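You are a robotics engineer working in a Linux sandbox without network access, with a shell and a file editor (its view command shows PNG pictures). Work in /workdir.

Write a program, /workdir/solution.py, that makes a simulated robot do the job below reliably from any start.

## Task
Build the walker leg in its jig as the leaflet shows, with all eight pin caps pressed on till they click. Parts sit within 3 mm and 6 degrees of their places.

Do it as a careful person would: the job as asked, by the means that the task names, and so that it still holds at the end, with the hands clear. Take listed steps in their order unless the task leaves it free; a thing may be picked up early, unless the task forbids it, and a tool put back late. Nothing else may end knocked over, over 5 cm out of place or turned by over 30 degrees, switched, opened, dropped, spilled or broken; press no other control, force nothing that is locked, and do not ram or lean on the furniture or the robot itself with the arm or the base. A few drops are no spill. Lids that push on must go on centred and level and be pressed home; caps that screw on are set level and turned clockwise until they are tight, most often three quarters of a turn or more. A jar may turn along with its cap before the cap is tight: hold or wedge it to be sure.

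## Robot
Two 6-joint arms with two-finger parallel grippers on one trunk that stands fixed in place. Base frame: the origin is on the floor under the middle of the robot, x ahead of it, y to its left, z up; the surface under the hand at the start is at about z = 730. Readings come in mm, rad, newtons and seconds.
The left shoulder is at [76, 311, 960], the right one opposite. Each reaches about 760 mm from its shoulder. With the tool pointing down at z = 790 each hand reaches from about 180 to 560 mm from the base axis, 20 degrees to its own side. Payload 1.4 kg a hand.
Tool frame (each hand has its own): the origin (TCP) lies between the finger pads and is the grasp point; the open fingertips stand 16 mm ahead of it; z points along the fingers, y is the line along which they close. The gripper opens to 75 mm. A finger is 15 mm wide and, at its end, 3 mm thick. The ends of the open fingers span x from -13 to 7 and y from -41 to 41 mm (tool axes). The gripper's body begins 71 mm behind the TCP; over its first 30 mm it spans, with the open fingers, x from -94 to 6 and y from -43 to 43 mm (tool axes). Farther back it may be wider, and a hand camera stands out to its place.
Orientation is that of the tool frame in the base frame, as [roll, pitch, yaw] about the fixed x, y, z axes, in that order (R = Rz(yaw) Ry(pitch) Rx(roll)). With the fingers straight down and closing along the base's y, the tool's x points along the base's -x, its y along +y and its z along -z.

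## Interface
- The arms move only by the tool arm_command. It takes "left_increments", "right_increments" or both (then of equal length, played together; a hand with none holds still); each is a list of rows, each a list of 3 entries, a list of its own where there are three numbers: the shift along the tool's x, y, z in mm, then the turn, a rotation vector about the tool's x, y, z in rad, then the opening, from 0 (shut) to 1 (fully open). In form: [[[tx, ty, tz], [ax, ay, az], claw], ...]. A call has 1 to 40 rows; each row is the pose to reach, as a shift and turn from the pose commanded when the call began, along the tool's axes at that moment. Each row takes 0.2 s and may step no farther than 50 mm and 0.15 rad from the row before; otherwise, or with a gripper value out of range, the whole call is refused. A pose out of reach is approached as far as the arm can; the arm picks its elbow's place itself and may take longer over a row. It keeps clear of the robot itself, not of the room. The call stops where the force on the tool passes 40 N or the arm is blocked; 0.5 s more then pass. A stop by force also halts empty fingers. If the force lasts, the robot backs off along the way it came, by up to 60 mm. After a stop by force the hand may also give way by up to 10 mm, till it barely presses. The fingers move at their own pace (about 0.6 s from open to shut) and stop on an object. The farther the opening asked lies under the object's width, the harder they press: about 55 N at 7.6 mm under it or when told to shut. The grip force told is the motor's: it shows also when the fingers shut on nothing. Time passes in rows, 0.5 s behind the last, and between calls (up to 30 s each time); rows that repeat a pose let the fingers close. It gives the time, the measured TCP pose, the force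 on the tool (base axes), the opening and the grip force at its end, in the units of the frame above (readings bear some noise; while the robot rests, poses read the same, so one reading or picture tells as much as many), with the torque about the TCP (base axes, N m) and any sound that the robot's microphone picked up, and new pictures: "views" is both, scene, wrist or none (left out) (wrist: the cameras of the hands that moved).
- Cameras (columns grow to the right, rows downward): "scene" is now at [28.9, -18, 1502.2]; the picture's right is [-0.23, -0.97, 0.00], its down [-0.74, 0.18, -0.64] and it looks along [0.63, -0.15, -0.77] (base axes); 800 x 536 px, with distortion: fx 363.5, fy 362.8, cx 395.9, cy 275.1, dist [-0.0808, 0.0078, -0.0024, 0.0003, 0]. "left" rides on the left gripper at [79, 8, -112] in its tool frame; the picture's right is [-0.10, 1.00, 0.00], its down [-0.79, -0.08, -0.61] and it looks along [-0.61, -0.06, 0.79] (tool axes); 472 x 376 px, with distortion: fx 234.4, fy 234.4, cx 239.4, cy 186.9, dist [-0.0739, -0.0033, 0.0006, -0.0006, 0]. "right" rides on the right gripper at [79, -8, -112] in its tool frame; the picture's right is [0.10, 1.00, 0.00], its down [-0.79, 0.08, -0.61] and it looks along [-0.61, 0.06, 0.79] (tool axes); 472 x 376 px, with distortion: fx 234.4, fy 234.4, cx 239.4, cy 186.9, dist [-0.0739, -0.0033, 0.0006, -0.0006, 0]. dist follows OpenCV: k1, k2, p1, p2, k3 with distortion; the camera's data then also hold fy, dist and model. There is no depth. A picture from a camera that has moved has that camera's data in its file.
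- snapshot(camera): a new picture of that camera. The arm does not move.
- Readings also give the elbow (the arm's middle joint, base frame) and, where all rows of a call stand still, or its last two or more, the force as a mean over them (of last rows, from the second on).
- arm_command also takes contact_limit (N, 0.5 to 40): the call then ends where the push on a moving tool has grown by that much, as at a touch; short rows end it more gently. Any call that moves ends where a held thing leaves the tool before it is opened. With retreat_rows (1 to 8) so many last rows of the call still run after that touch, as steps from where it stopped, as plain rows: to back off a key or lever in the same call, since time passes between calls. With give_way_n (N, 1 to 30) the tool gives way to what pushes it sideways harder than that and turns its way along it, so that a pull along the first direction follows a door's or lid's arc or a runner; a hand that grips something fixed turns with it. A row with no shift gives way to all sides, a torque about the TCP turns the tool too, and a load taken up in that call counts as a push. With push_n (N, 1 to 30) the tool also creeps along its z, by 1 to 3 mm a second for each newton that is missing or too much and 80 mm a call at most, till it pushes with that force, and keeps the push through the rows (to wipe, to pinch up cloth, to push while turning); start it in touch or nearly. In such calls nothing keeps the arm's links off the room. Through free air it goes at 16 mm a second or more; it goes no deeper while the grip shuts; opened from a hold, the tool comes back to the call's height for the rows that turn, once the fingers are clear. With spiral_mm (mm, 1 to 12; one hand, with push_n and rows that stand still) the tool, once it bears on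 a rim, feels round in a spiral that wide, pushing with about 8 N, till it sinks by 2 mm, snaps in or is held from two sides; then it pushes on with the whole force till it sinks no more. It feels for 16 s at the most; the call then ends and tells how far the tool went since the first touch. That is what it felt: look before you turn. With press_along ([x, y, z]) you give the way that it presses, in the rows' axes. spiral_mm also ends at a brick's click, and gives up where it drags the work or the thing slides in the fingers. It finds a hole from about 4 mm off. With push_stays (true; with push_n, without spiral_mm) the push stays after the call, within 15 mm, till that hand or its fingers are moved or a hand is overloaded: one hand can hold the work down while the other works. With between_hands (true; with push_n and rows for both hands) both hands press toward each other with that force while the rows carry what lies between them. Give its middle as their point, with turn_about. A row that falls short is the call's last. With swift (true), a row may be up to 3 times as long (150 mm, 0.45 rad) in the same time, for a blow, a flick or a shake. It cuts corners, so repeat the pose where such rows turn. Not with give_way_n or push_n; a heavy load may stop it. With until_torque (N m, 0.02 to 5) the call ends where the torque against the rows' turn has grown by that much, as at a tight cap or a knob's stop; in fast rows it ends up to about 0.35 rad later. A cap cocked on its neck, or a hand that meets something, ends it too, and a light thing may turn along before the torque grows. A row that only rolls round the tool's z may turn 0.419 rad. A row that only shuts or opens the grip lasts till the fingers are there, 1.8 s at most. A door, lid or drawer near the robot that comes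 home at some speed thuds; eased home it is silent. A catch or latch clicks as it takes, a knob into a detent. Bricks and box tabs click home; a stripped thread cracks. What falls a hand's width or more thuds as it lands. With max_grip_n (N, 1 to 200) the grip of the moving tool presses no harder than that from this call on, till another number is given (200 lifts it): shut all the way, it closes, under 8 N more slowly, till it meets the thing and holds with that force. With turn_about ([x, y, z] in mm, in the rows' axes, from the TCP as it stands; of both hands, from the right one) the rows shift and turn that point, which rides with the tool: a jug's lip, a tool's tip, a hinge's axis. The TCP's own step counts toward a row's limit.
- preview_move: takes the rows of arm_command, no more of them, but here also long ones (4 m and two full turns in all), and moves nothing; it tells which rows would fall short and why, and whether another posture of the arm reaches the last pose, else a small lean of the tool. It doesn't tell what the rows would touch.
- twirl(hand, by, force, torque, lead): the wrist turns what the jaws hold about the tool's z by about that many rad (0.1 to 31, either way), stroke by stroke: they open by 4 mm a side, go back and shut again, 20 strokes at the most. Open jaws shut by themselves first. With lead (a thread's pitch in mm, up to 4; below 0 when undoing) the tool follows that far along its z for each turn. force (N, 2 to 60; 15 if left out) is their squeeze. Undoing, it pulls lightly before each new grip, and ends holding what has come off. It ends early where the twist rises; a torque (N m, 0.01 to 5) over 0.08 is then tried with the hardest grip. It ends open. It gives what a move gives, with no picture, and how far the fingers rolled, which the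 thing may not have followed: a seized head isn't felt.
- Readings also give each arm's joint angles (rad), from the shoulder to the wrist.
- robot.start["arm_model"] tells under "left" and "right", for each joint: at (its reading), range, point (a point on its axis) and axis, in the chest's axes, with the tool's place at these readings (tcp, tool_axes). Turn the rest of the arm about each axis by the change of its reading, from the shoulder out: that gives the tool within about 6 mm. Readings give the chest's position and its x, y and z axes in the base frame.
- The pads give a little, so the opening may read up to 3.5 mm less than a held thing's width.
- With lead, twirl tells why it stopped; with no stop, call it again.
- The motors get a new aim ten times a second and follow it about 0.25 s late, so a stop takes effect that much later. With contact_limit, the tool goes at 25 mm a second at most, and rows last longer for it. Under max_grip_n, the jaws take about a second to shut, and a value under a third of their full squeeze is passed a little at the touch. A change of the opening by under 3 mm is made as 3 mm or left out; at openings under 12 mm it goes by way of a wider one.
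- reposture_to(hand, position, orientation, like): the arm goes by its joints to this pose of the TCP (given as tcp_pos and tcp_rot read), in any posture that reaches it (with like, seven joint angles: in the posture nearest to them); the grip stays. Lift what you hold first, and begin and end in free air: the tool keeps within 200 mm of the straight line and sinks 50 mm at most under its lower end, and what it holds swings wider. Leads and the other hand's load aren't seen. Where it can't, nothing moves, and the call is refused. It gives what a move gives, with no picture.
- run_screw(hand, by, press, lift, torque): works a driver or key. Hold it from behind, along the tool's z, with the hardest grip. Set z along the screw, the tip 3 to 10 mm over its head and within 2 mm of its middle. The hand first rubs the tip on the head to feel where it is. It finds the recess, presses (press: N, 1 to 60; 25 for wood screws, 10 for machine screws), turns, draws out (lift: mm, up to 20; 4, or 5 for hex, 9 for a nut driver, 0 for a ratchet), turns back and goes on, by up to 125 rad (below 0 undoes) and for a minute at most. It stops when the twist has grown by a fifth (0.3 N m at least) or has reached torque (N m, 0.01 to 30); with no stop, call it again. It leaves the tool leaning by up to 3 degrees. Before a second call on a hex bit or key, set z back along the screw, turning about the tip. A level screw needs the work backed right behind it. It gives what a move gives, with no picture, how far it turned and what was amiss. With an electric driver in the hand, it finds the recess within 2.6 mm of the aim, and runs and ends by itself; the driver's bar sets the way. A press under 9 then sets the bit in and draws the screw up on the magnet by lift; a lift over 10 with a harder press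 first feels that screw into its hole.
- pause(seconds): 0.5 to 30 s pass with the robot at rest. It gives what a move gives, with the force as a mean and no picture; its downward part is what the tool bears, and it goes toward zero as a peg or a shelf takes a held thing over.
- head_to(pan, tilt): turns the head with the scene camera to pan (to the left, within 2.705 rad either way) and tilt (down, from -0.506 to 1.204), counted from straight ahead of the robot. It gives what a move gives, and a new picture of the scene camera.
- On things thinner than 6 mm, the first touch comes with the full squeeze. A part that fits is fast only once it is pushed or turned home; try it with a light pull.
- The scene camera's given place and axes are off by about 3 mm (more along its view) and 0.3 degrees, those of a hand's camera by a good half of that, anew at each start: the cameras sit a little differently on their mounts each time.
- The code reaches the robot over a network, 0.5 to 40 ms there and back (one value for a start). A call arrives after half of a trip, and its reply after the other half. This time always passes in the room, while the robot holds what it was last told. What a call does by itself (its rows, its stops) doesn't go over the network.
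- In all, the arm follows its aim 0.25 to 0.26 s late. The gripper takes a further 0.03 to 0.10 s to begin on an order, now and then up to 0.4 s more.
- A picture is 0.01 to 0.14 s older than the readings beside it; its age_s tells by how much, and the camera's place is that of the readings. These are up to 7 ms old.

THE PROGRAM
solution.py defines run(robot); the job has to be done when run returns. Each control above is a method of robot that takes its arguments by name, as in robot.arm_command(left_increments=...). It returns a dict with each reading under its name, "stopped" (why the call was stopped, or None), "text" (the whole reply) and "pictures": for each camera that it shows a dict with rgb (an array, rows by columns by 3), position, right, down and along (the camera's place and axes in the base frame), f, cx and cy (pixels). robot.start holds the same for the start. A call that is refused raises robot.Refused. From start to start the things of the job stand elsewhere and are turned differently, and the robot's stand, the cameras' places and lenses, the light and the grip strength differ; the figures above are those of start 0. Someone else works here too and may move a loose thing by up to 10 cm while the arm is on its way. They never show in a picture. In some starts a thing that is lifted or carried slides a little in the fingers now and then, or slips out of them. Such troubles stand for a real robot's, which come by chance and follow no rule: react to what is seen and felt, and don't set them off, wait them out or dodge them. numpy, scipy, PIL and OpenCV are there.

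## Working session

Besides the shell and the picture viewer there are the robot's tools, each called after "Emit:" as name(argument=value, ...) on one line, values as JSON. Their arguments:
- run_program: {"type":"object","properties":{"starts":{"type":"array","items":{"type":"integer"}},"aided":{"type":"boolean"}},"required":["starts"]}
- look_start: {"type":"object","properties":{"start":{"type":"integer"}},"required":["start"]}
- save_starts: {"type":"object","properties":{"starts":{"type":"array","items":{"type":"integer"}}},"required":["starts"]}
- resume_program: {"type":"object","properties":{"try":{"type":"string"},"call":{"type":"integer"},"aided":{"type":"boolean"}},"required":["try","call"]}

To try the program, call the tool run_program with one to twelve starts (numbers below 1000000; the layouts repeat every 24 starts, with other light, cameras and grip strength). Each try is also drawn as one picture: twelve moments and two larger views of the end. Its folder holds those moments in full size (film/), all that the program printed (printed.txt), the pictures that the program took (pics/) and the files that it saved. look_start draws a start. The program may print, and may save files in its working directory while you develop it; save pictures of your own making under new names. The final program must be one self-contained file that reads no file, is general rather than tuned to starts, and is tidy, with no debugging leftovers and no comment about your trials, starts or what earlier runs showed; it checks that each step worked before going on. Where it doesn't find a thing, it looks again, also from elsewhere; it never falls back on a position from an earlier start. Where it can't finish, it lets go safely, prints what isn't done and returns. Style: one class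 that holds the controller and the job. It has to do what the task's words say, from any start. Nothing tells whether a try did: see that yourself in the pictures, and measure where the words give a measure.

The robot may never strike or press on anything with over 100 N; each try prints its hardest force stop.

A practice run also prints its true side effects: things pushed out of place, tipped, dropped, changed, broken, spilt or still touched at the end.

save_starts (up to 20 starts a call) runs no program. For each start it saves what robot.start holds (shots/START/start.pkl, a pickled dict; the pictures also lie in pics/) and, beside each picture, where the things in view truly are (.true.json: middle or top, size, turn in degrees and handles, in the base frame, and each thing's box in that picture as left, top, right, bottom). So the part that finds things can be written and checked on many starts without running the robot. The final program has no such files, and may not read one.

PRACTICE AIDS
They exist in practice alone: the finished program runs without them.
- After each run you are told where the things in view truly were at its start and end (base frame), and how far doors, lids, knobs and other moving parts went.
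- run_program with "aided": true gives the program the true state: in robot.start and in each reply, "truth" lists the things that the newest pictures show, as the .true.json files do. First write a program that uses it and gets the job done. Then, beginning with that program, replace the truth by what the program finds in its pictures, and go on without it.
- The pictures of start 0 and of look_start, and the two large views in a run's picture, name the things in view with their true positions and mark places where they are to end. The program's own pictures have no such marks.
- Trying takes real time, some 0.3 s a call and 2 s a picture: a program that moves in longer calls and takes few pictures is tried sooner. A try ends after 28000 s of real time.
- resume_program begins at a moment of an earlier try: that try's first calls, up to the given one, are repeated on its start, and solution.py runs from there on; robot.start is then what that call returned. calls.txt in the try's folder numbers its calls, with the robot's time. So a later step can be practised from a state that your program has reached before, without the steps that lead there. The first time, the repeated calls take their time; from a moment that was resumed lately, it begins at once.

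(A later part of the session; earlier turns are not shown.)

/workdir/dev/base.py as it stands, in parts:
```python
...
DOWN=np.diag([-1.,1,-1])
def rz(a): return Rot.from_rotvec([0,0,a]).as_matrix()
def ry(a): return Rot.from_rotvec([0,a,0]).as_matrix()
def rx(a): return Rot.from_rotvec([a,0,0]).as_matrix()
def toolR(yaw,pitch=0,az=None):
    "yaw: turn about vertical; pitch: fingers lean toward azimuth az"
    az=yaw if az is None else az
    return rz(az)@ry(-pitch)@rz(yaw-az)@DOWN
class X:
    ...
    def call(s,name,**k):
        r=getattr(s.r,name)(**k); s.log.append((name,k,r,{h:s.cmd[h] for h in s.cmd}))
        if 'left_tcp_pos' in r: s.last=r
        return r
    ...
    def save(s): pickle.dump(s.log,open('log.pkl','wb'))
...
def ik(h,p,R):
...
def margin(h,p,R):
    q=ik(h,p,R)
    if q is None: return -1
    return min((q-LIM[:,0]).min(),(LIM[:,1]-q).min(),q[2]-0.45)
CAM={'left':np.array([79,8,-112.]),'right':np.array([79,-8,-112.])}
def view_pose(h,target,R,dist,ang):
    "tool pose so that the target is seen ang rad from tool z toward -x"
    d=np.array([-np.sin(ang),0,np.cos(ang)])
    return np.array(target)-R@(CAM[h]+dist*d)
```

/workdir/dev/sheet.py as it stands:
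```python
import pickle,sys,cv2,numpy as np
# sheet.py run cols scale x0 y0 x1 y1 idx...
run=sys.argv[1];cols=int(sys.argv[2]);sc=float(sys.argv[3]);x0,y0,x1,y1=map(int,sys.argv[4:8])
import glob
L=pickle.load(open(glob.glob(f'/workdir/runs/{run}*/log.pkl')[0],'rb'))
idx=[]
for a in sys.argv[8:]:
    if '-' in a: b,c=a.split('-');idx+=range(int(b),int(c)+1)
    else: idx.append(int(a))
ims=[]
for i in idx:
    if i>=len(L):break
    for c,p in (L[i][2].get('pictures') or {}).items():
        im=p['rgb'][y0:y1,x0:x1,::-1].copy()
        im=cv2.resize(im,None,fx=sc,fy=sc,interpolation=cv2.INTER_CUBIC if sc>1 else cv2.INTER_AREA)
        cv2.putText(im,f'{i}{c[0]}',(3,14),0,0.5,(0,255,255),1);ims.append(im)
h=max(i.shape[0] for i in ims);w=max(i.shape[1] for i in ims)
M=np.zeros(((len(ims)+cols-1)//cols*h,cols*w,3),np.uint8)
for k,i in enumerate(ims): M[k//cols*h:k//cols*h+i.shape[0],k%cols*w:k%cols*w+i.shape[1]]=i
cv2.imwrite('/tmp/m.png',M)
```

View /tmp/m.png

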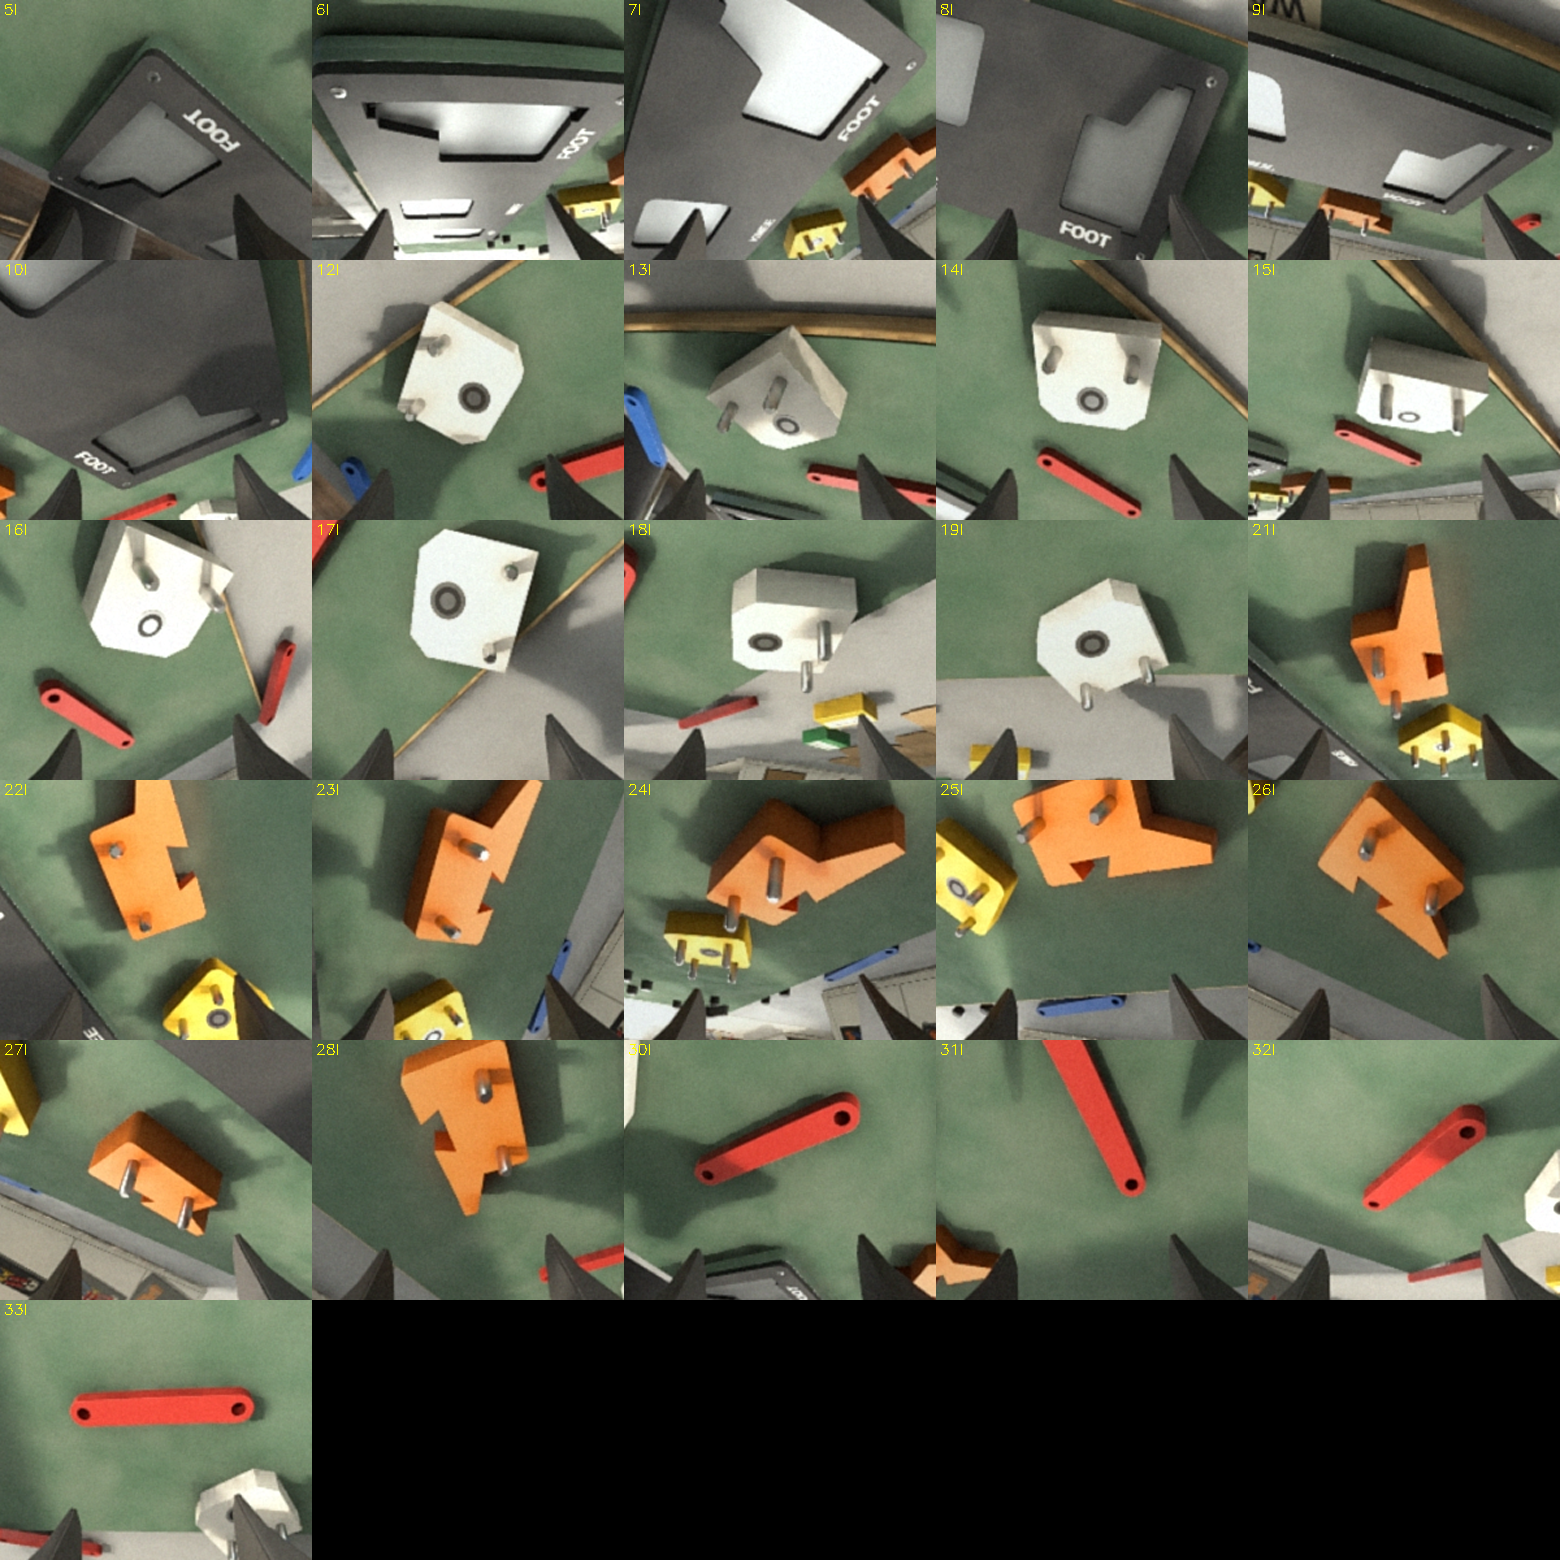

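```bash
cd /workdir; cat >> dev/base.py <<'E'
def fk(h,q):
    s=1 if h=='left' else -1
    R=rz(-s*q[0]); p=np.array([60,300*s,960.])+R@[20,0,0]
    R=R@ry(q[1]); p=p+R@[0,0,264]
    R=R@ry(q[2]-np.pi/2); p=p+R@[245,0,60]
    R=R@ry(q[3]); p=p+R@[74,0,0]
    R=R@rz(s*(q[4]-np.pi/2))@rx(-s*q[5])@ry(np.pi/2)
    return p+R@[44,0,166.3],R
def goj(s,h,p,R,claw=None,views='none',hold=0,lift=0,**k):
    p0,R0=s.cmd[h]; q0=ik(h,p0,R0); q1=ik(h,p,R); p=np.array(p,float)
    if claw is not None: s.claw[h]=claw
    for n in range(1,41):
        P=[(p0,R0)]
        for i in range(1,n+1):
            u=i/n; a,b=fk(h,q0+(q1-q0)*u)
            zmin=p0[2]+(p[2]-p0[2])*u+lift*min(1,4*u,4*(1-u))
            if a[2]<zmin: a=a+[0,0,zmin-a[2]]
            P.append((a,b))
        P[-1]=(p,R)
        if all(np.linalg.norm(a[0]-b[0])<45 and Rot.from_matrix(a[1].T@b[1]).magnitude()<0.14 for a,b in zip(P,P[1:])): break
    rows=[[list(R0.T@(a-p0)),list(Rot.from_matrix(R0.T@b).as_rotvec()),s.claw[h]] for a,b in P[1:]+[P[-1]]*hold]
    pv=s.r.preview_move(**{h+'_increments':rows})
    if 'short' in pv['text']:
        print('skip',p.round(),pv['text'][:150]); return None
    s.cmd[h]=(p,R)
    r=s.call('arm_command',**{h+'_increments':rows},views=views,**k)
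    return r
X.goj=goj
E
python3 - <<'E'
exec(open('/workdir/dev/base.py').read())
for h in('left','right'):
    q=np.array([.3,.4,1.5,.6,1.2,.7]);print(ik(h,*fk(h,q))-q)
E
cat > dev/e2.py <<'E'
def park(x,h):
    s=1 if h=='left' else -1
    return x.goj(h,[250,s*480,980],toolR(0))
def run(robot):
    x=X(robot); rng=np.random.default_rng(1)
    try:
        park(x,'left');park(x,'right')
        r=x.call('snapshot',camera='scene')
        T=r['truth']
        jobs=[]
        seen=set()
        for t in T:
            if t['name']=='leg jig':
                a=np.radians(t['yaw']);d=np.array([np.cos(a),np.sin(a),0]);c=np.array(t['centre'])
                for k in(-105,0,105): jobs.append((c+d*k+[0,0,9],5,(130,190),t['name']))
                jobs.append((c,14,(200,330),t['name']))
            elif t['name'] not in seen or t['tilt']>60:
                seen.add(t['name']); jobs.append((np.array(t['centre']),7 if 'block' in t['name'] or 'sole' in t['name'] or t['tilt']>60 else 4,(125,160),t['name']))
        for h in('left','right'):
            for c,n,dr,name in jobs:
                if (c[1]>-20)!=(h=='left') and n<14: continue
                P=[]
                for _ in range(1500):
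                    az=np.arctan2(c[1]-(300 if h=='left' else -300),c[0]-60)
                    R=rz(az)@ry(-rng.uniform(-.6,.6))@rx(rng.uniform(-.5,.5))@rz(rng.uniform(-1.9,1.9))@DOWN
                    p=view_pose(h,c,R,rng.uniform(*dr),rng.uniform(.2,.45))
                    if p[2]>795 and margin(h,p,R)>0.12 and p[0]<620: P.append((p,R,(p+R@CAM[h]-c)/np.linalg.norm(p+R@CAM[h]-c)))
                if not P: continue
                S=[max(P,key=lambda a:a[2][2])]
                while len(S)<n: S.append(max(P,key=lambda a:min(np.linalg.norm(a[2]-b[2]) for b in S)))
                S.sort(key=lambda a:ik(h,a[0],a[1])[5])
                i0=len(x.log)
                for p,R,_ in S: x.goj(h,p,R,views='wrist',hold=1)
                print(name,h,i0,len(x.log)-1)
            park(x,h)
    finally: x.save()
E
cat dev/base.py dev/e2.py > solution.py
```

```text
[ 5.55111512e-17 -5.55111512e-16  2.22044605e-16  1.11022302e-16
  4.44089210e-16  2.22044605e-16]
[ 5.55111512e-17 -5.55111512e-16  2.22044605e-16  1.11022302e-16
  4.44089210e-16  2.22044605e-16]
```

Emit:
run_program(starts=[22], aided=true)

```text
start 22: the program ran to its end; ended at 181 s after 163 calls; force stops 0; side effects: none; picture: runs/006_start22/film.png
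truly, at the start (base frame, mm): leg jig middle [256.0, -134.0, 751.0], turned 93.0 degrees; hip block middle [500.0, 227.0, 754.0], turned -152.0 degrees; knee block middle [516.0, 60.0, 758.0], turned -62.0 degrees; foot block middle [487.0, -100.0, 758.0], turned 52.0 degrees; foot sole middle [483.0, -340.0, 750.0], turned 5.0 degrees; thigh link middle [279.0, 73.0, 746.0], turned -17.0 degrees; thigh link middle [377.0, -123.0, 746.0], turned 102.0 degrees; shin link middle [407.0, 89.0, 746.0], turned 67.0 degrees; shin link middle [426.0, -465.0, 746.0], turned 174.0 degrees; pin cap middle [354.0, -510.0, 736.0], turned 158.0 degrees; pin cap middle [525.0, -360.0, 748.0], turned -26.0 degrees; pin cap middle [478.0, -223.0, 748.0], turned 59.0 degrees; pin cap middle [576.0, -206.0, 737.0], turned -116.0 degrees; pin cap middle [517.0, -325.0, 748.0], turned 0.0 degrees; pin cap middle [392.0, -365.0, 748.0], turned -121.0 degrees; pin cap middle [486.0, -268.0, 748.0], turned 164.0 degrees
truly, at the end (base frame, mm): leg jig middle [256.0, -134.0, 751.0], turned 93.0 degrees; hip block middle [500.0, 227.0, 754.0], turned -152.0 degrees; knee block middle [516.0, 60.0, 758.0], turned -62.0 degrees; foot block middle [487.0, -100.0, 758.0], turned 52.0 degrees; foot sole middle [483.0, -340.0, 750.0], turned 5.0 degrees; thigh link middle [279.0, 73.0, 746.0], turned -17.0 degrees; thigh link middle [377.0, -123.0, 746.0], turned 102.0 degrees; shin link middle [386.0, 42.0, 746.0], turned 67.0 degrees; shin link middle [426.0, -465.0, 746.0], turned 174.0 degrees; pin cap middle [354.0, -510.0, 736.0], turned 158.0 degrees; pin cap middle [525.0, -360.0, 748.0], turned -26.0 degrees; pin cap middle [478.0, -223.0, 748.0], turned 59.0 degrees; pin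 cap middle [576.0, -206.0, 737.0], turned -116.0 degrees; pin cap middle [517.0, -325.0, 748.0], turned 0.0 degrees; pin cap middle [392.0, -365.0, 748.0], turned -121.0 degrees; pin cap middle [486.0, -268.0, 748.0], turned 164.0 degrees
ip block left 13 19
skip [514.  57. 800.] left hand would fall short: row 24, 25, 26 (row 24: joint 4 at its end (1 is at the shoulder); short by 8.0 mm and 3.403 rad; another posture of the a
skip [493.  21. 804.] left hand would fall short: row 24 (row 24: joint 4 at its end (1 is at the shoulder); short by 11.0 mm and 4.451 rad; another posture of the arm reac
knee block left 20 24
skip [254.  51. 796.] left hand would fall short: row 23, 24 (row 23: joint 6 at its end (1 is at the shoulder); short by 7.0 mm and 3.019 rad; another posture of the arm r
skip [285.  70. 801.] left hand would fall short: row 3, 4, 5, 6, 7, 8 (row 3: the arm would meet the robot's body; short by 3.0 mm and 0.157 rad; no clear posture reaches 
thigh link left 25 26
shin link left 27 30
skip [ 280. -289.  816.] right hand would fall short: row 1, 2, 3, 4, 5, 6, 7, 8, 9, 10, 11, 12, 13, 14, 15, 16, 17, 18, 19 (row 1: the arm would meet the robot's body; short 
skip [ 235. -216.  802.] right hand would fall short: row 1, 2, 3, 4, 5, 6, 7, 8, 9, 10, 11, 12, 13, 14, 15 (row 1: the arm would meet the robot's body; short by 9.0 mm and 0.
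skip [ 287. -233.  815.] right hand would fall short: row 1, 2, 3, 4, 5, 6, 7, 8, 9, 10, 11, 12, 13, 14, 15, 16, 17, 18, 19, 20, 21, 22, 23, 24 (row 1: the arm would meet the 
leg jig right 32 33
skip [ 231. -121.  814.] right hand would fall short: row 13, 14, 15 (row 13: the arm would meet the robot's body; short by 3.0 mm and 0.175 rad; no clear posture reaches the 
leg jig right 34 37
skip [248. -29. 796.] right hand would fall short: row 25, 26, 27, 28 (row 25: joint 4 at its end (1 is at the shoulder); short by 6.0 mm and 3.072 rad; another posture of 
skip [227. -26. 804.] right hand would fall short: row 7, 8, 9, 10, 11 (row 7: the arm would meet the robot's body; short by 2.0 mm and 0.087 rad; no clear posture reaches 
leg jig right 38 40
skip [ 296. -133.  812.] right hand would fall short: row 26, 27 (row 26: joint 6 at its end (1 is at the shoulder); short by 2.0 mm and 2.513 rad; another posture of the arm 
skip [ 209. -143.  820.] right hand would fall short: row 3, 4, 5, 6 (row 3: the arm would meet the robot's body; short by 4.0 mm and 0.035 rad; no clear posture reaches the l
skip [ 151. -124.  840.] right hand would fall short: row 7, 8, 9, 10 (row 7: the arm would meet the robot's body; short by 8.0 mm and 0.087 rad; no clear posture reaches the 
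leg jig right 41 51
foot block right 52 58
foot sole right 59 65
pin cap right 66 72
```

```bash
cd /workdir; head -5 runs/006*/printed.txt | cut -c1-100; python3 dev/sheet.py 006 5 2.2 170 20 310 150 20-24 59-72
```

```text
skip [ 209. -114.  850.] left hand would fall short: row 2, 3, 4 (row 2: the arm would meet the robo
skip [ 211. -112.  811.] left hand would fall short: row 5, 6, 7, 8, 9 (row 5: the arm would meet th
skip [199. -81. 823.] left hand would fall short: row 3, 4, 5 (row 3: the arm would meet the robot's
skip [ 183. -113.  828.] left hand would fall short: row 5, 6, 7, 8, 9 (row 5: the arm would meet th
skip [ 150. -136.  874.] left hand would fall short: row 3, 4 (row 3: the arm would meet the robot's
```

View /tmp/m.png

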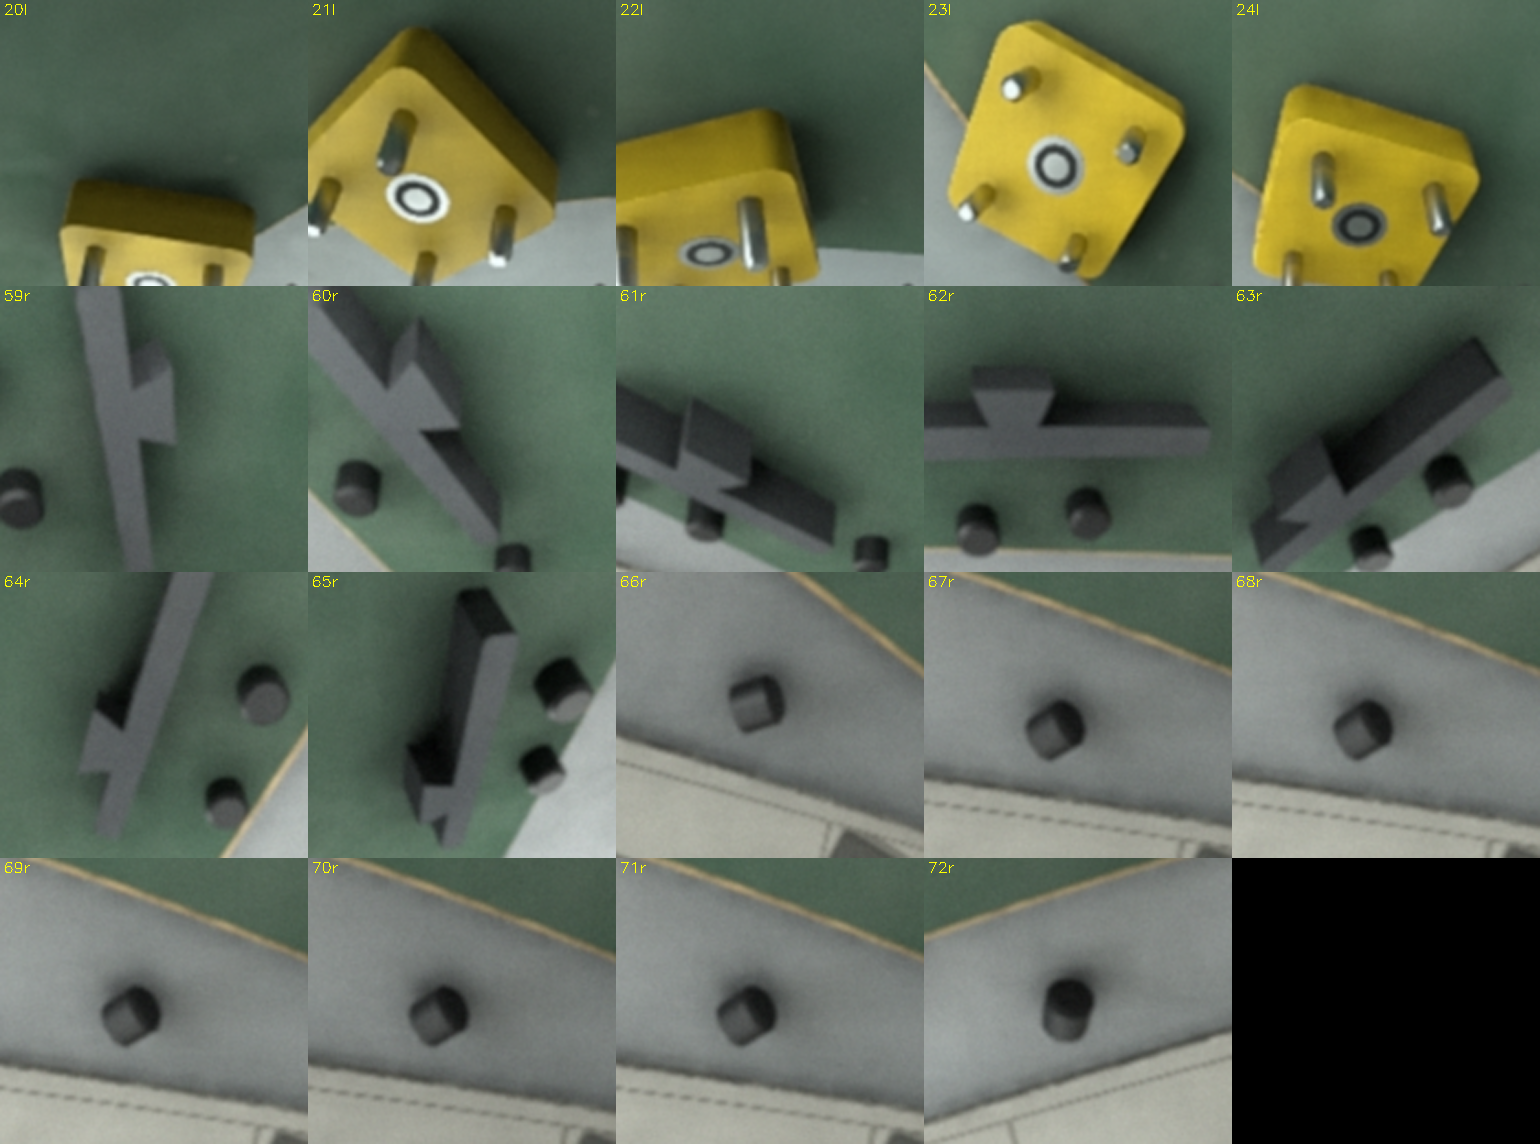

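```bash
cd /workdir
cat > dev/rect.py <<'E'
import pickle,glob,cv2,numpy as np
np.set_printoptions(suppress=True,precision=2,linewidth=160)
def load(run): return pickle.load(open(glob.glob(f'/workdir/runs/{run}*/log.pkl')[0],'rb'))
def proj(p,X):
    R=np.array([p['right'],p['down'],p['along']]);c=(X-p['position'])@R.T
    x=c[...,0]/c[...,2];y=c[...,1]/c[...,2];r=x*x+y*y;k=p['dist']
    g=1+k[0]*r+k[1]*r*r
    return np.stack([p['f']*(x*g+2*k[2]*x*y+k[3]*(r+2*x*x))+p['cx'],p['fy']*(y*g+k[2]*(r+2*y*y)+2*k[3]*x*y)+p['cy']],-1)
def rect(p,c,yaw,w,h,s=8,grid=10):
    u,v=np.meshgrid(np.arange(-w*s,w*s)/s,-np.arange(-h*s,h*s)/s)
    a=np.radians(yaw);X=np.stack([c[0]+u*np.cos(a)-v*np.sin(a),c[1]+u*np.sin(a)+v*np.cos(a),0*u+c[2]],-1)
    m=proj(p,X).astype(np.float32);im=cv2.remap(p['rgb'][...,::-1].copy(),m[...,0],m[...,1],cv2.INTER_CUBIC)
    o=im.copy()
    for x in range(-w//grid*grid,w,grid): cv2.line(o,(int((x+w)*s),0),(int((x+w)*s),o.shape[0]),(255,255,0) if x else (0,0,255),1)
    for y in range(-h//grid*grid,h,grid): cv2.line(o,(0,int((h-y)*s)),(o.shape[1],int((h-y)*s)),(255,255,0) if y else (0,0,255),1)
    return cv2.addWeighted(im,.75,o,.25,0)
def pic(L,i): return next(iter(L[i][2]['pictures'].values()))
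E
python3 dev/sheet.py 005 5 0.75 0 0 472 280 42-66
```

```text
(no output)
```

View /tmp/m.png

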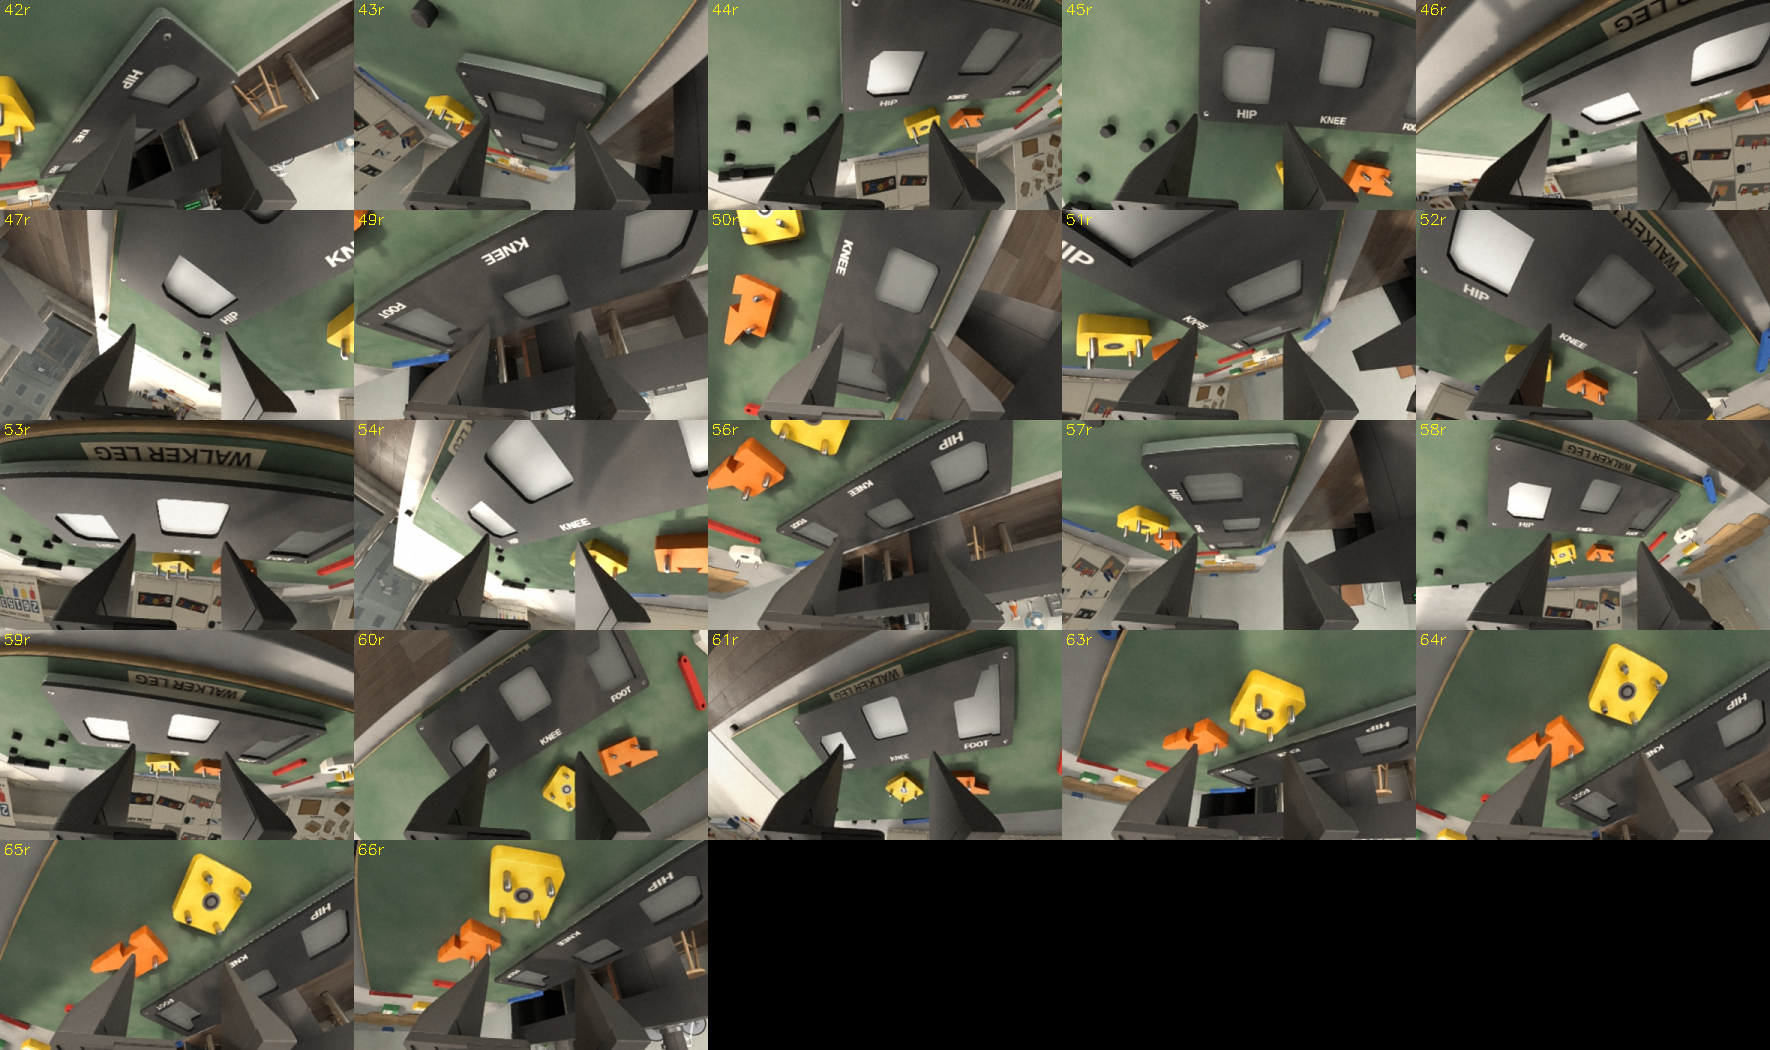

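```bash
cd /workdir/dev; python3 - <<'E'
from rect import *
A=load('005');B=load('006')
ims=[rect(pic(A,17),[395,277,758],123,50,50,5),rect(pic(B,23),[516,60,758],-62,50,50,5),rect(pic(A,22),[479,60,758],-9,50,50,5),
rect(pic(B,59),[483,-340,758],5,50,50,5),rect(pic(B,52),[487,-100,758],52,50,50,5),rect(pic(A,33),[445,205,750],0,50,50,5)]
j=rect(pic(A,61),[349,-21,760],89,187.5.__int__(),70,4) 
j2=rect(pic(A,8),[349,-21,760],89,187,70,4)
top=np.vstack([np.hstack(ims[:3]),np.hstack(ims[3:])])
cv2.imwrite('/tmp/c.png',np.vstack([top[:,:1496],j,j2]))
E
```

```text
(no output)
```

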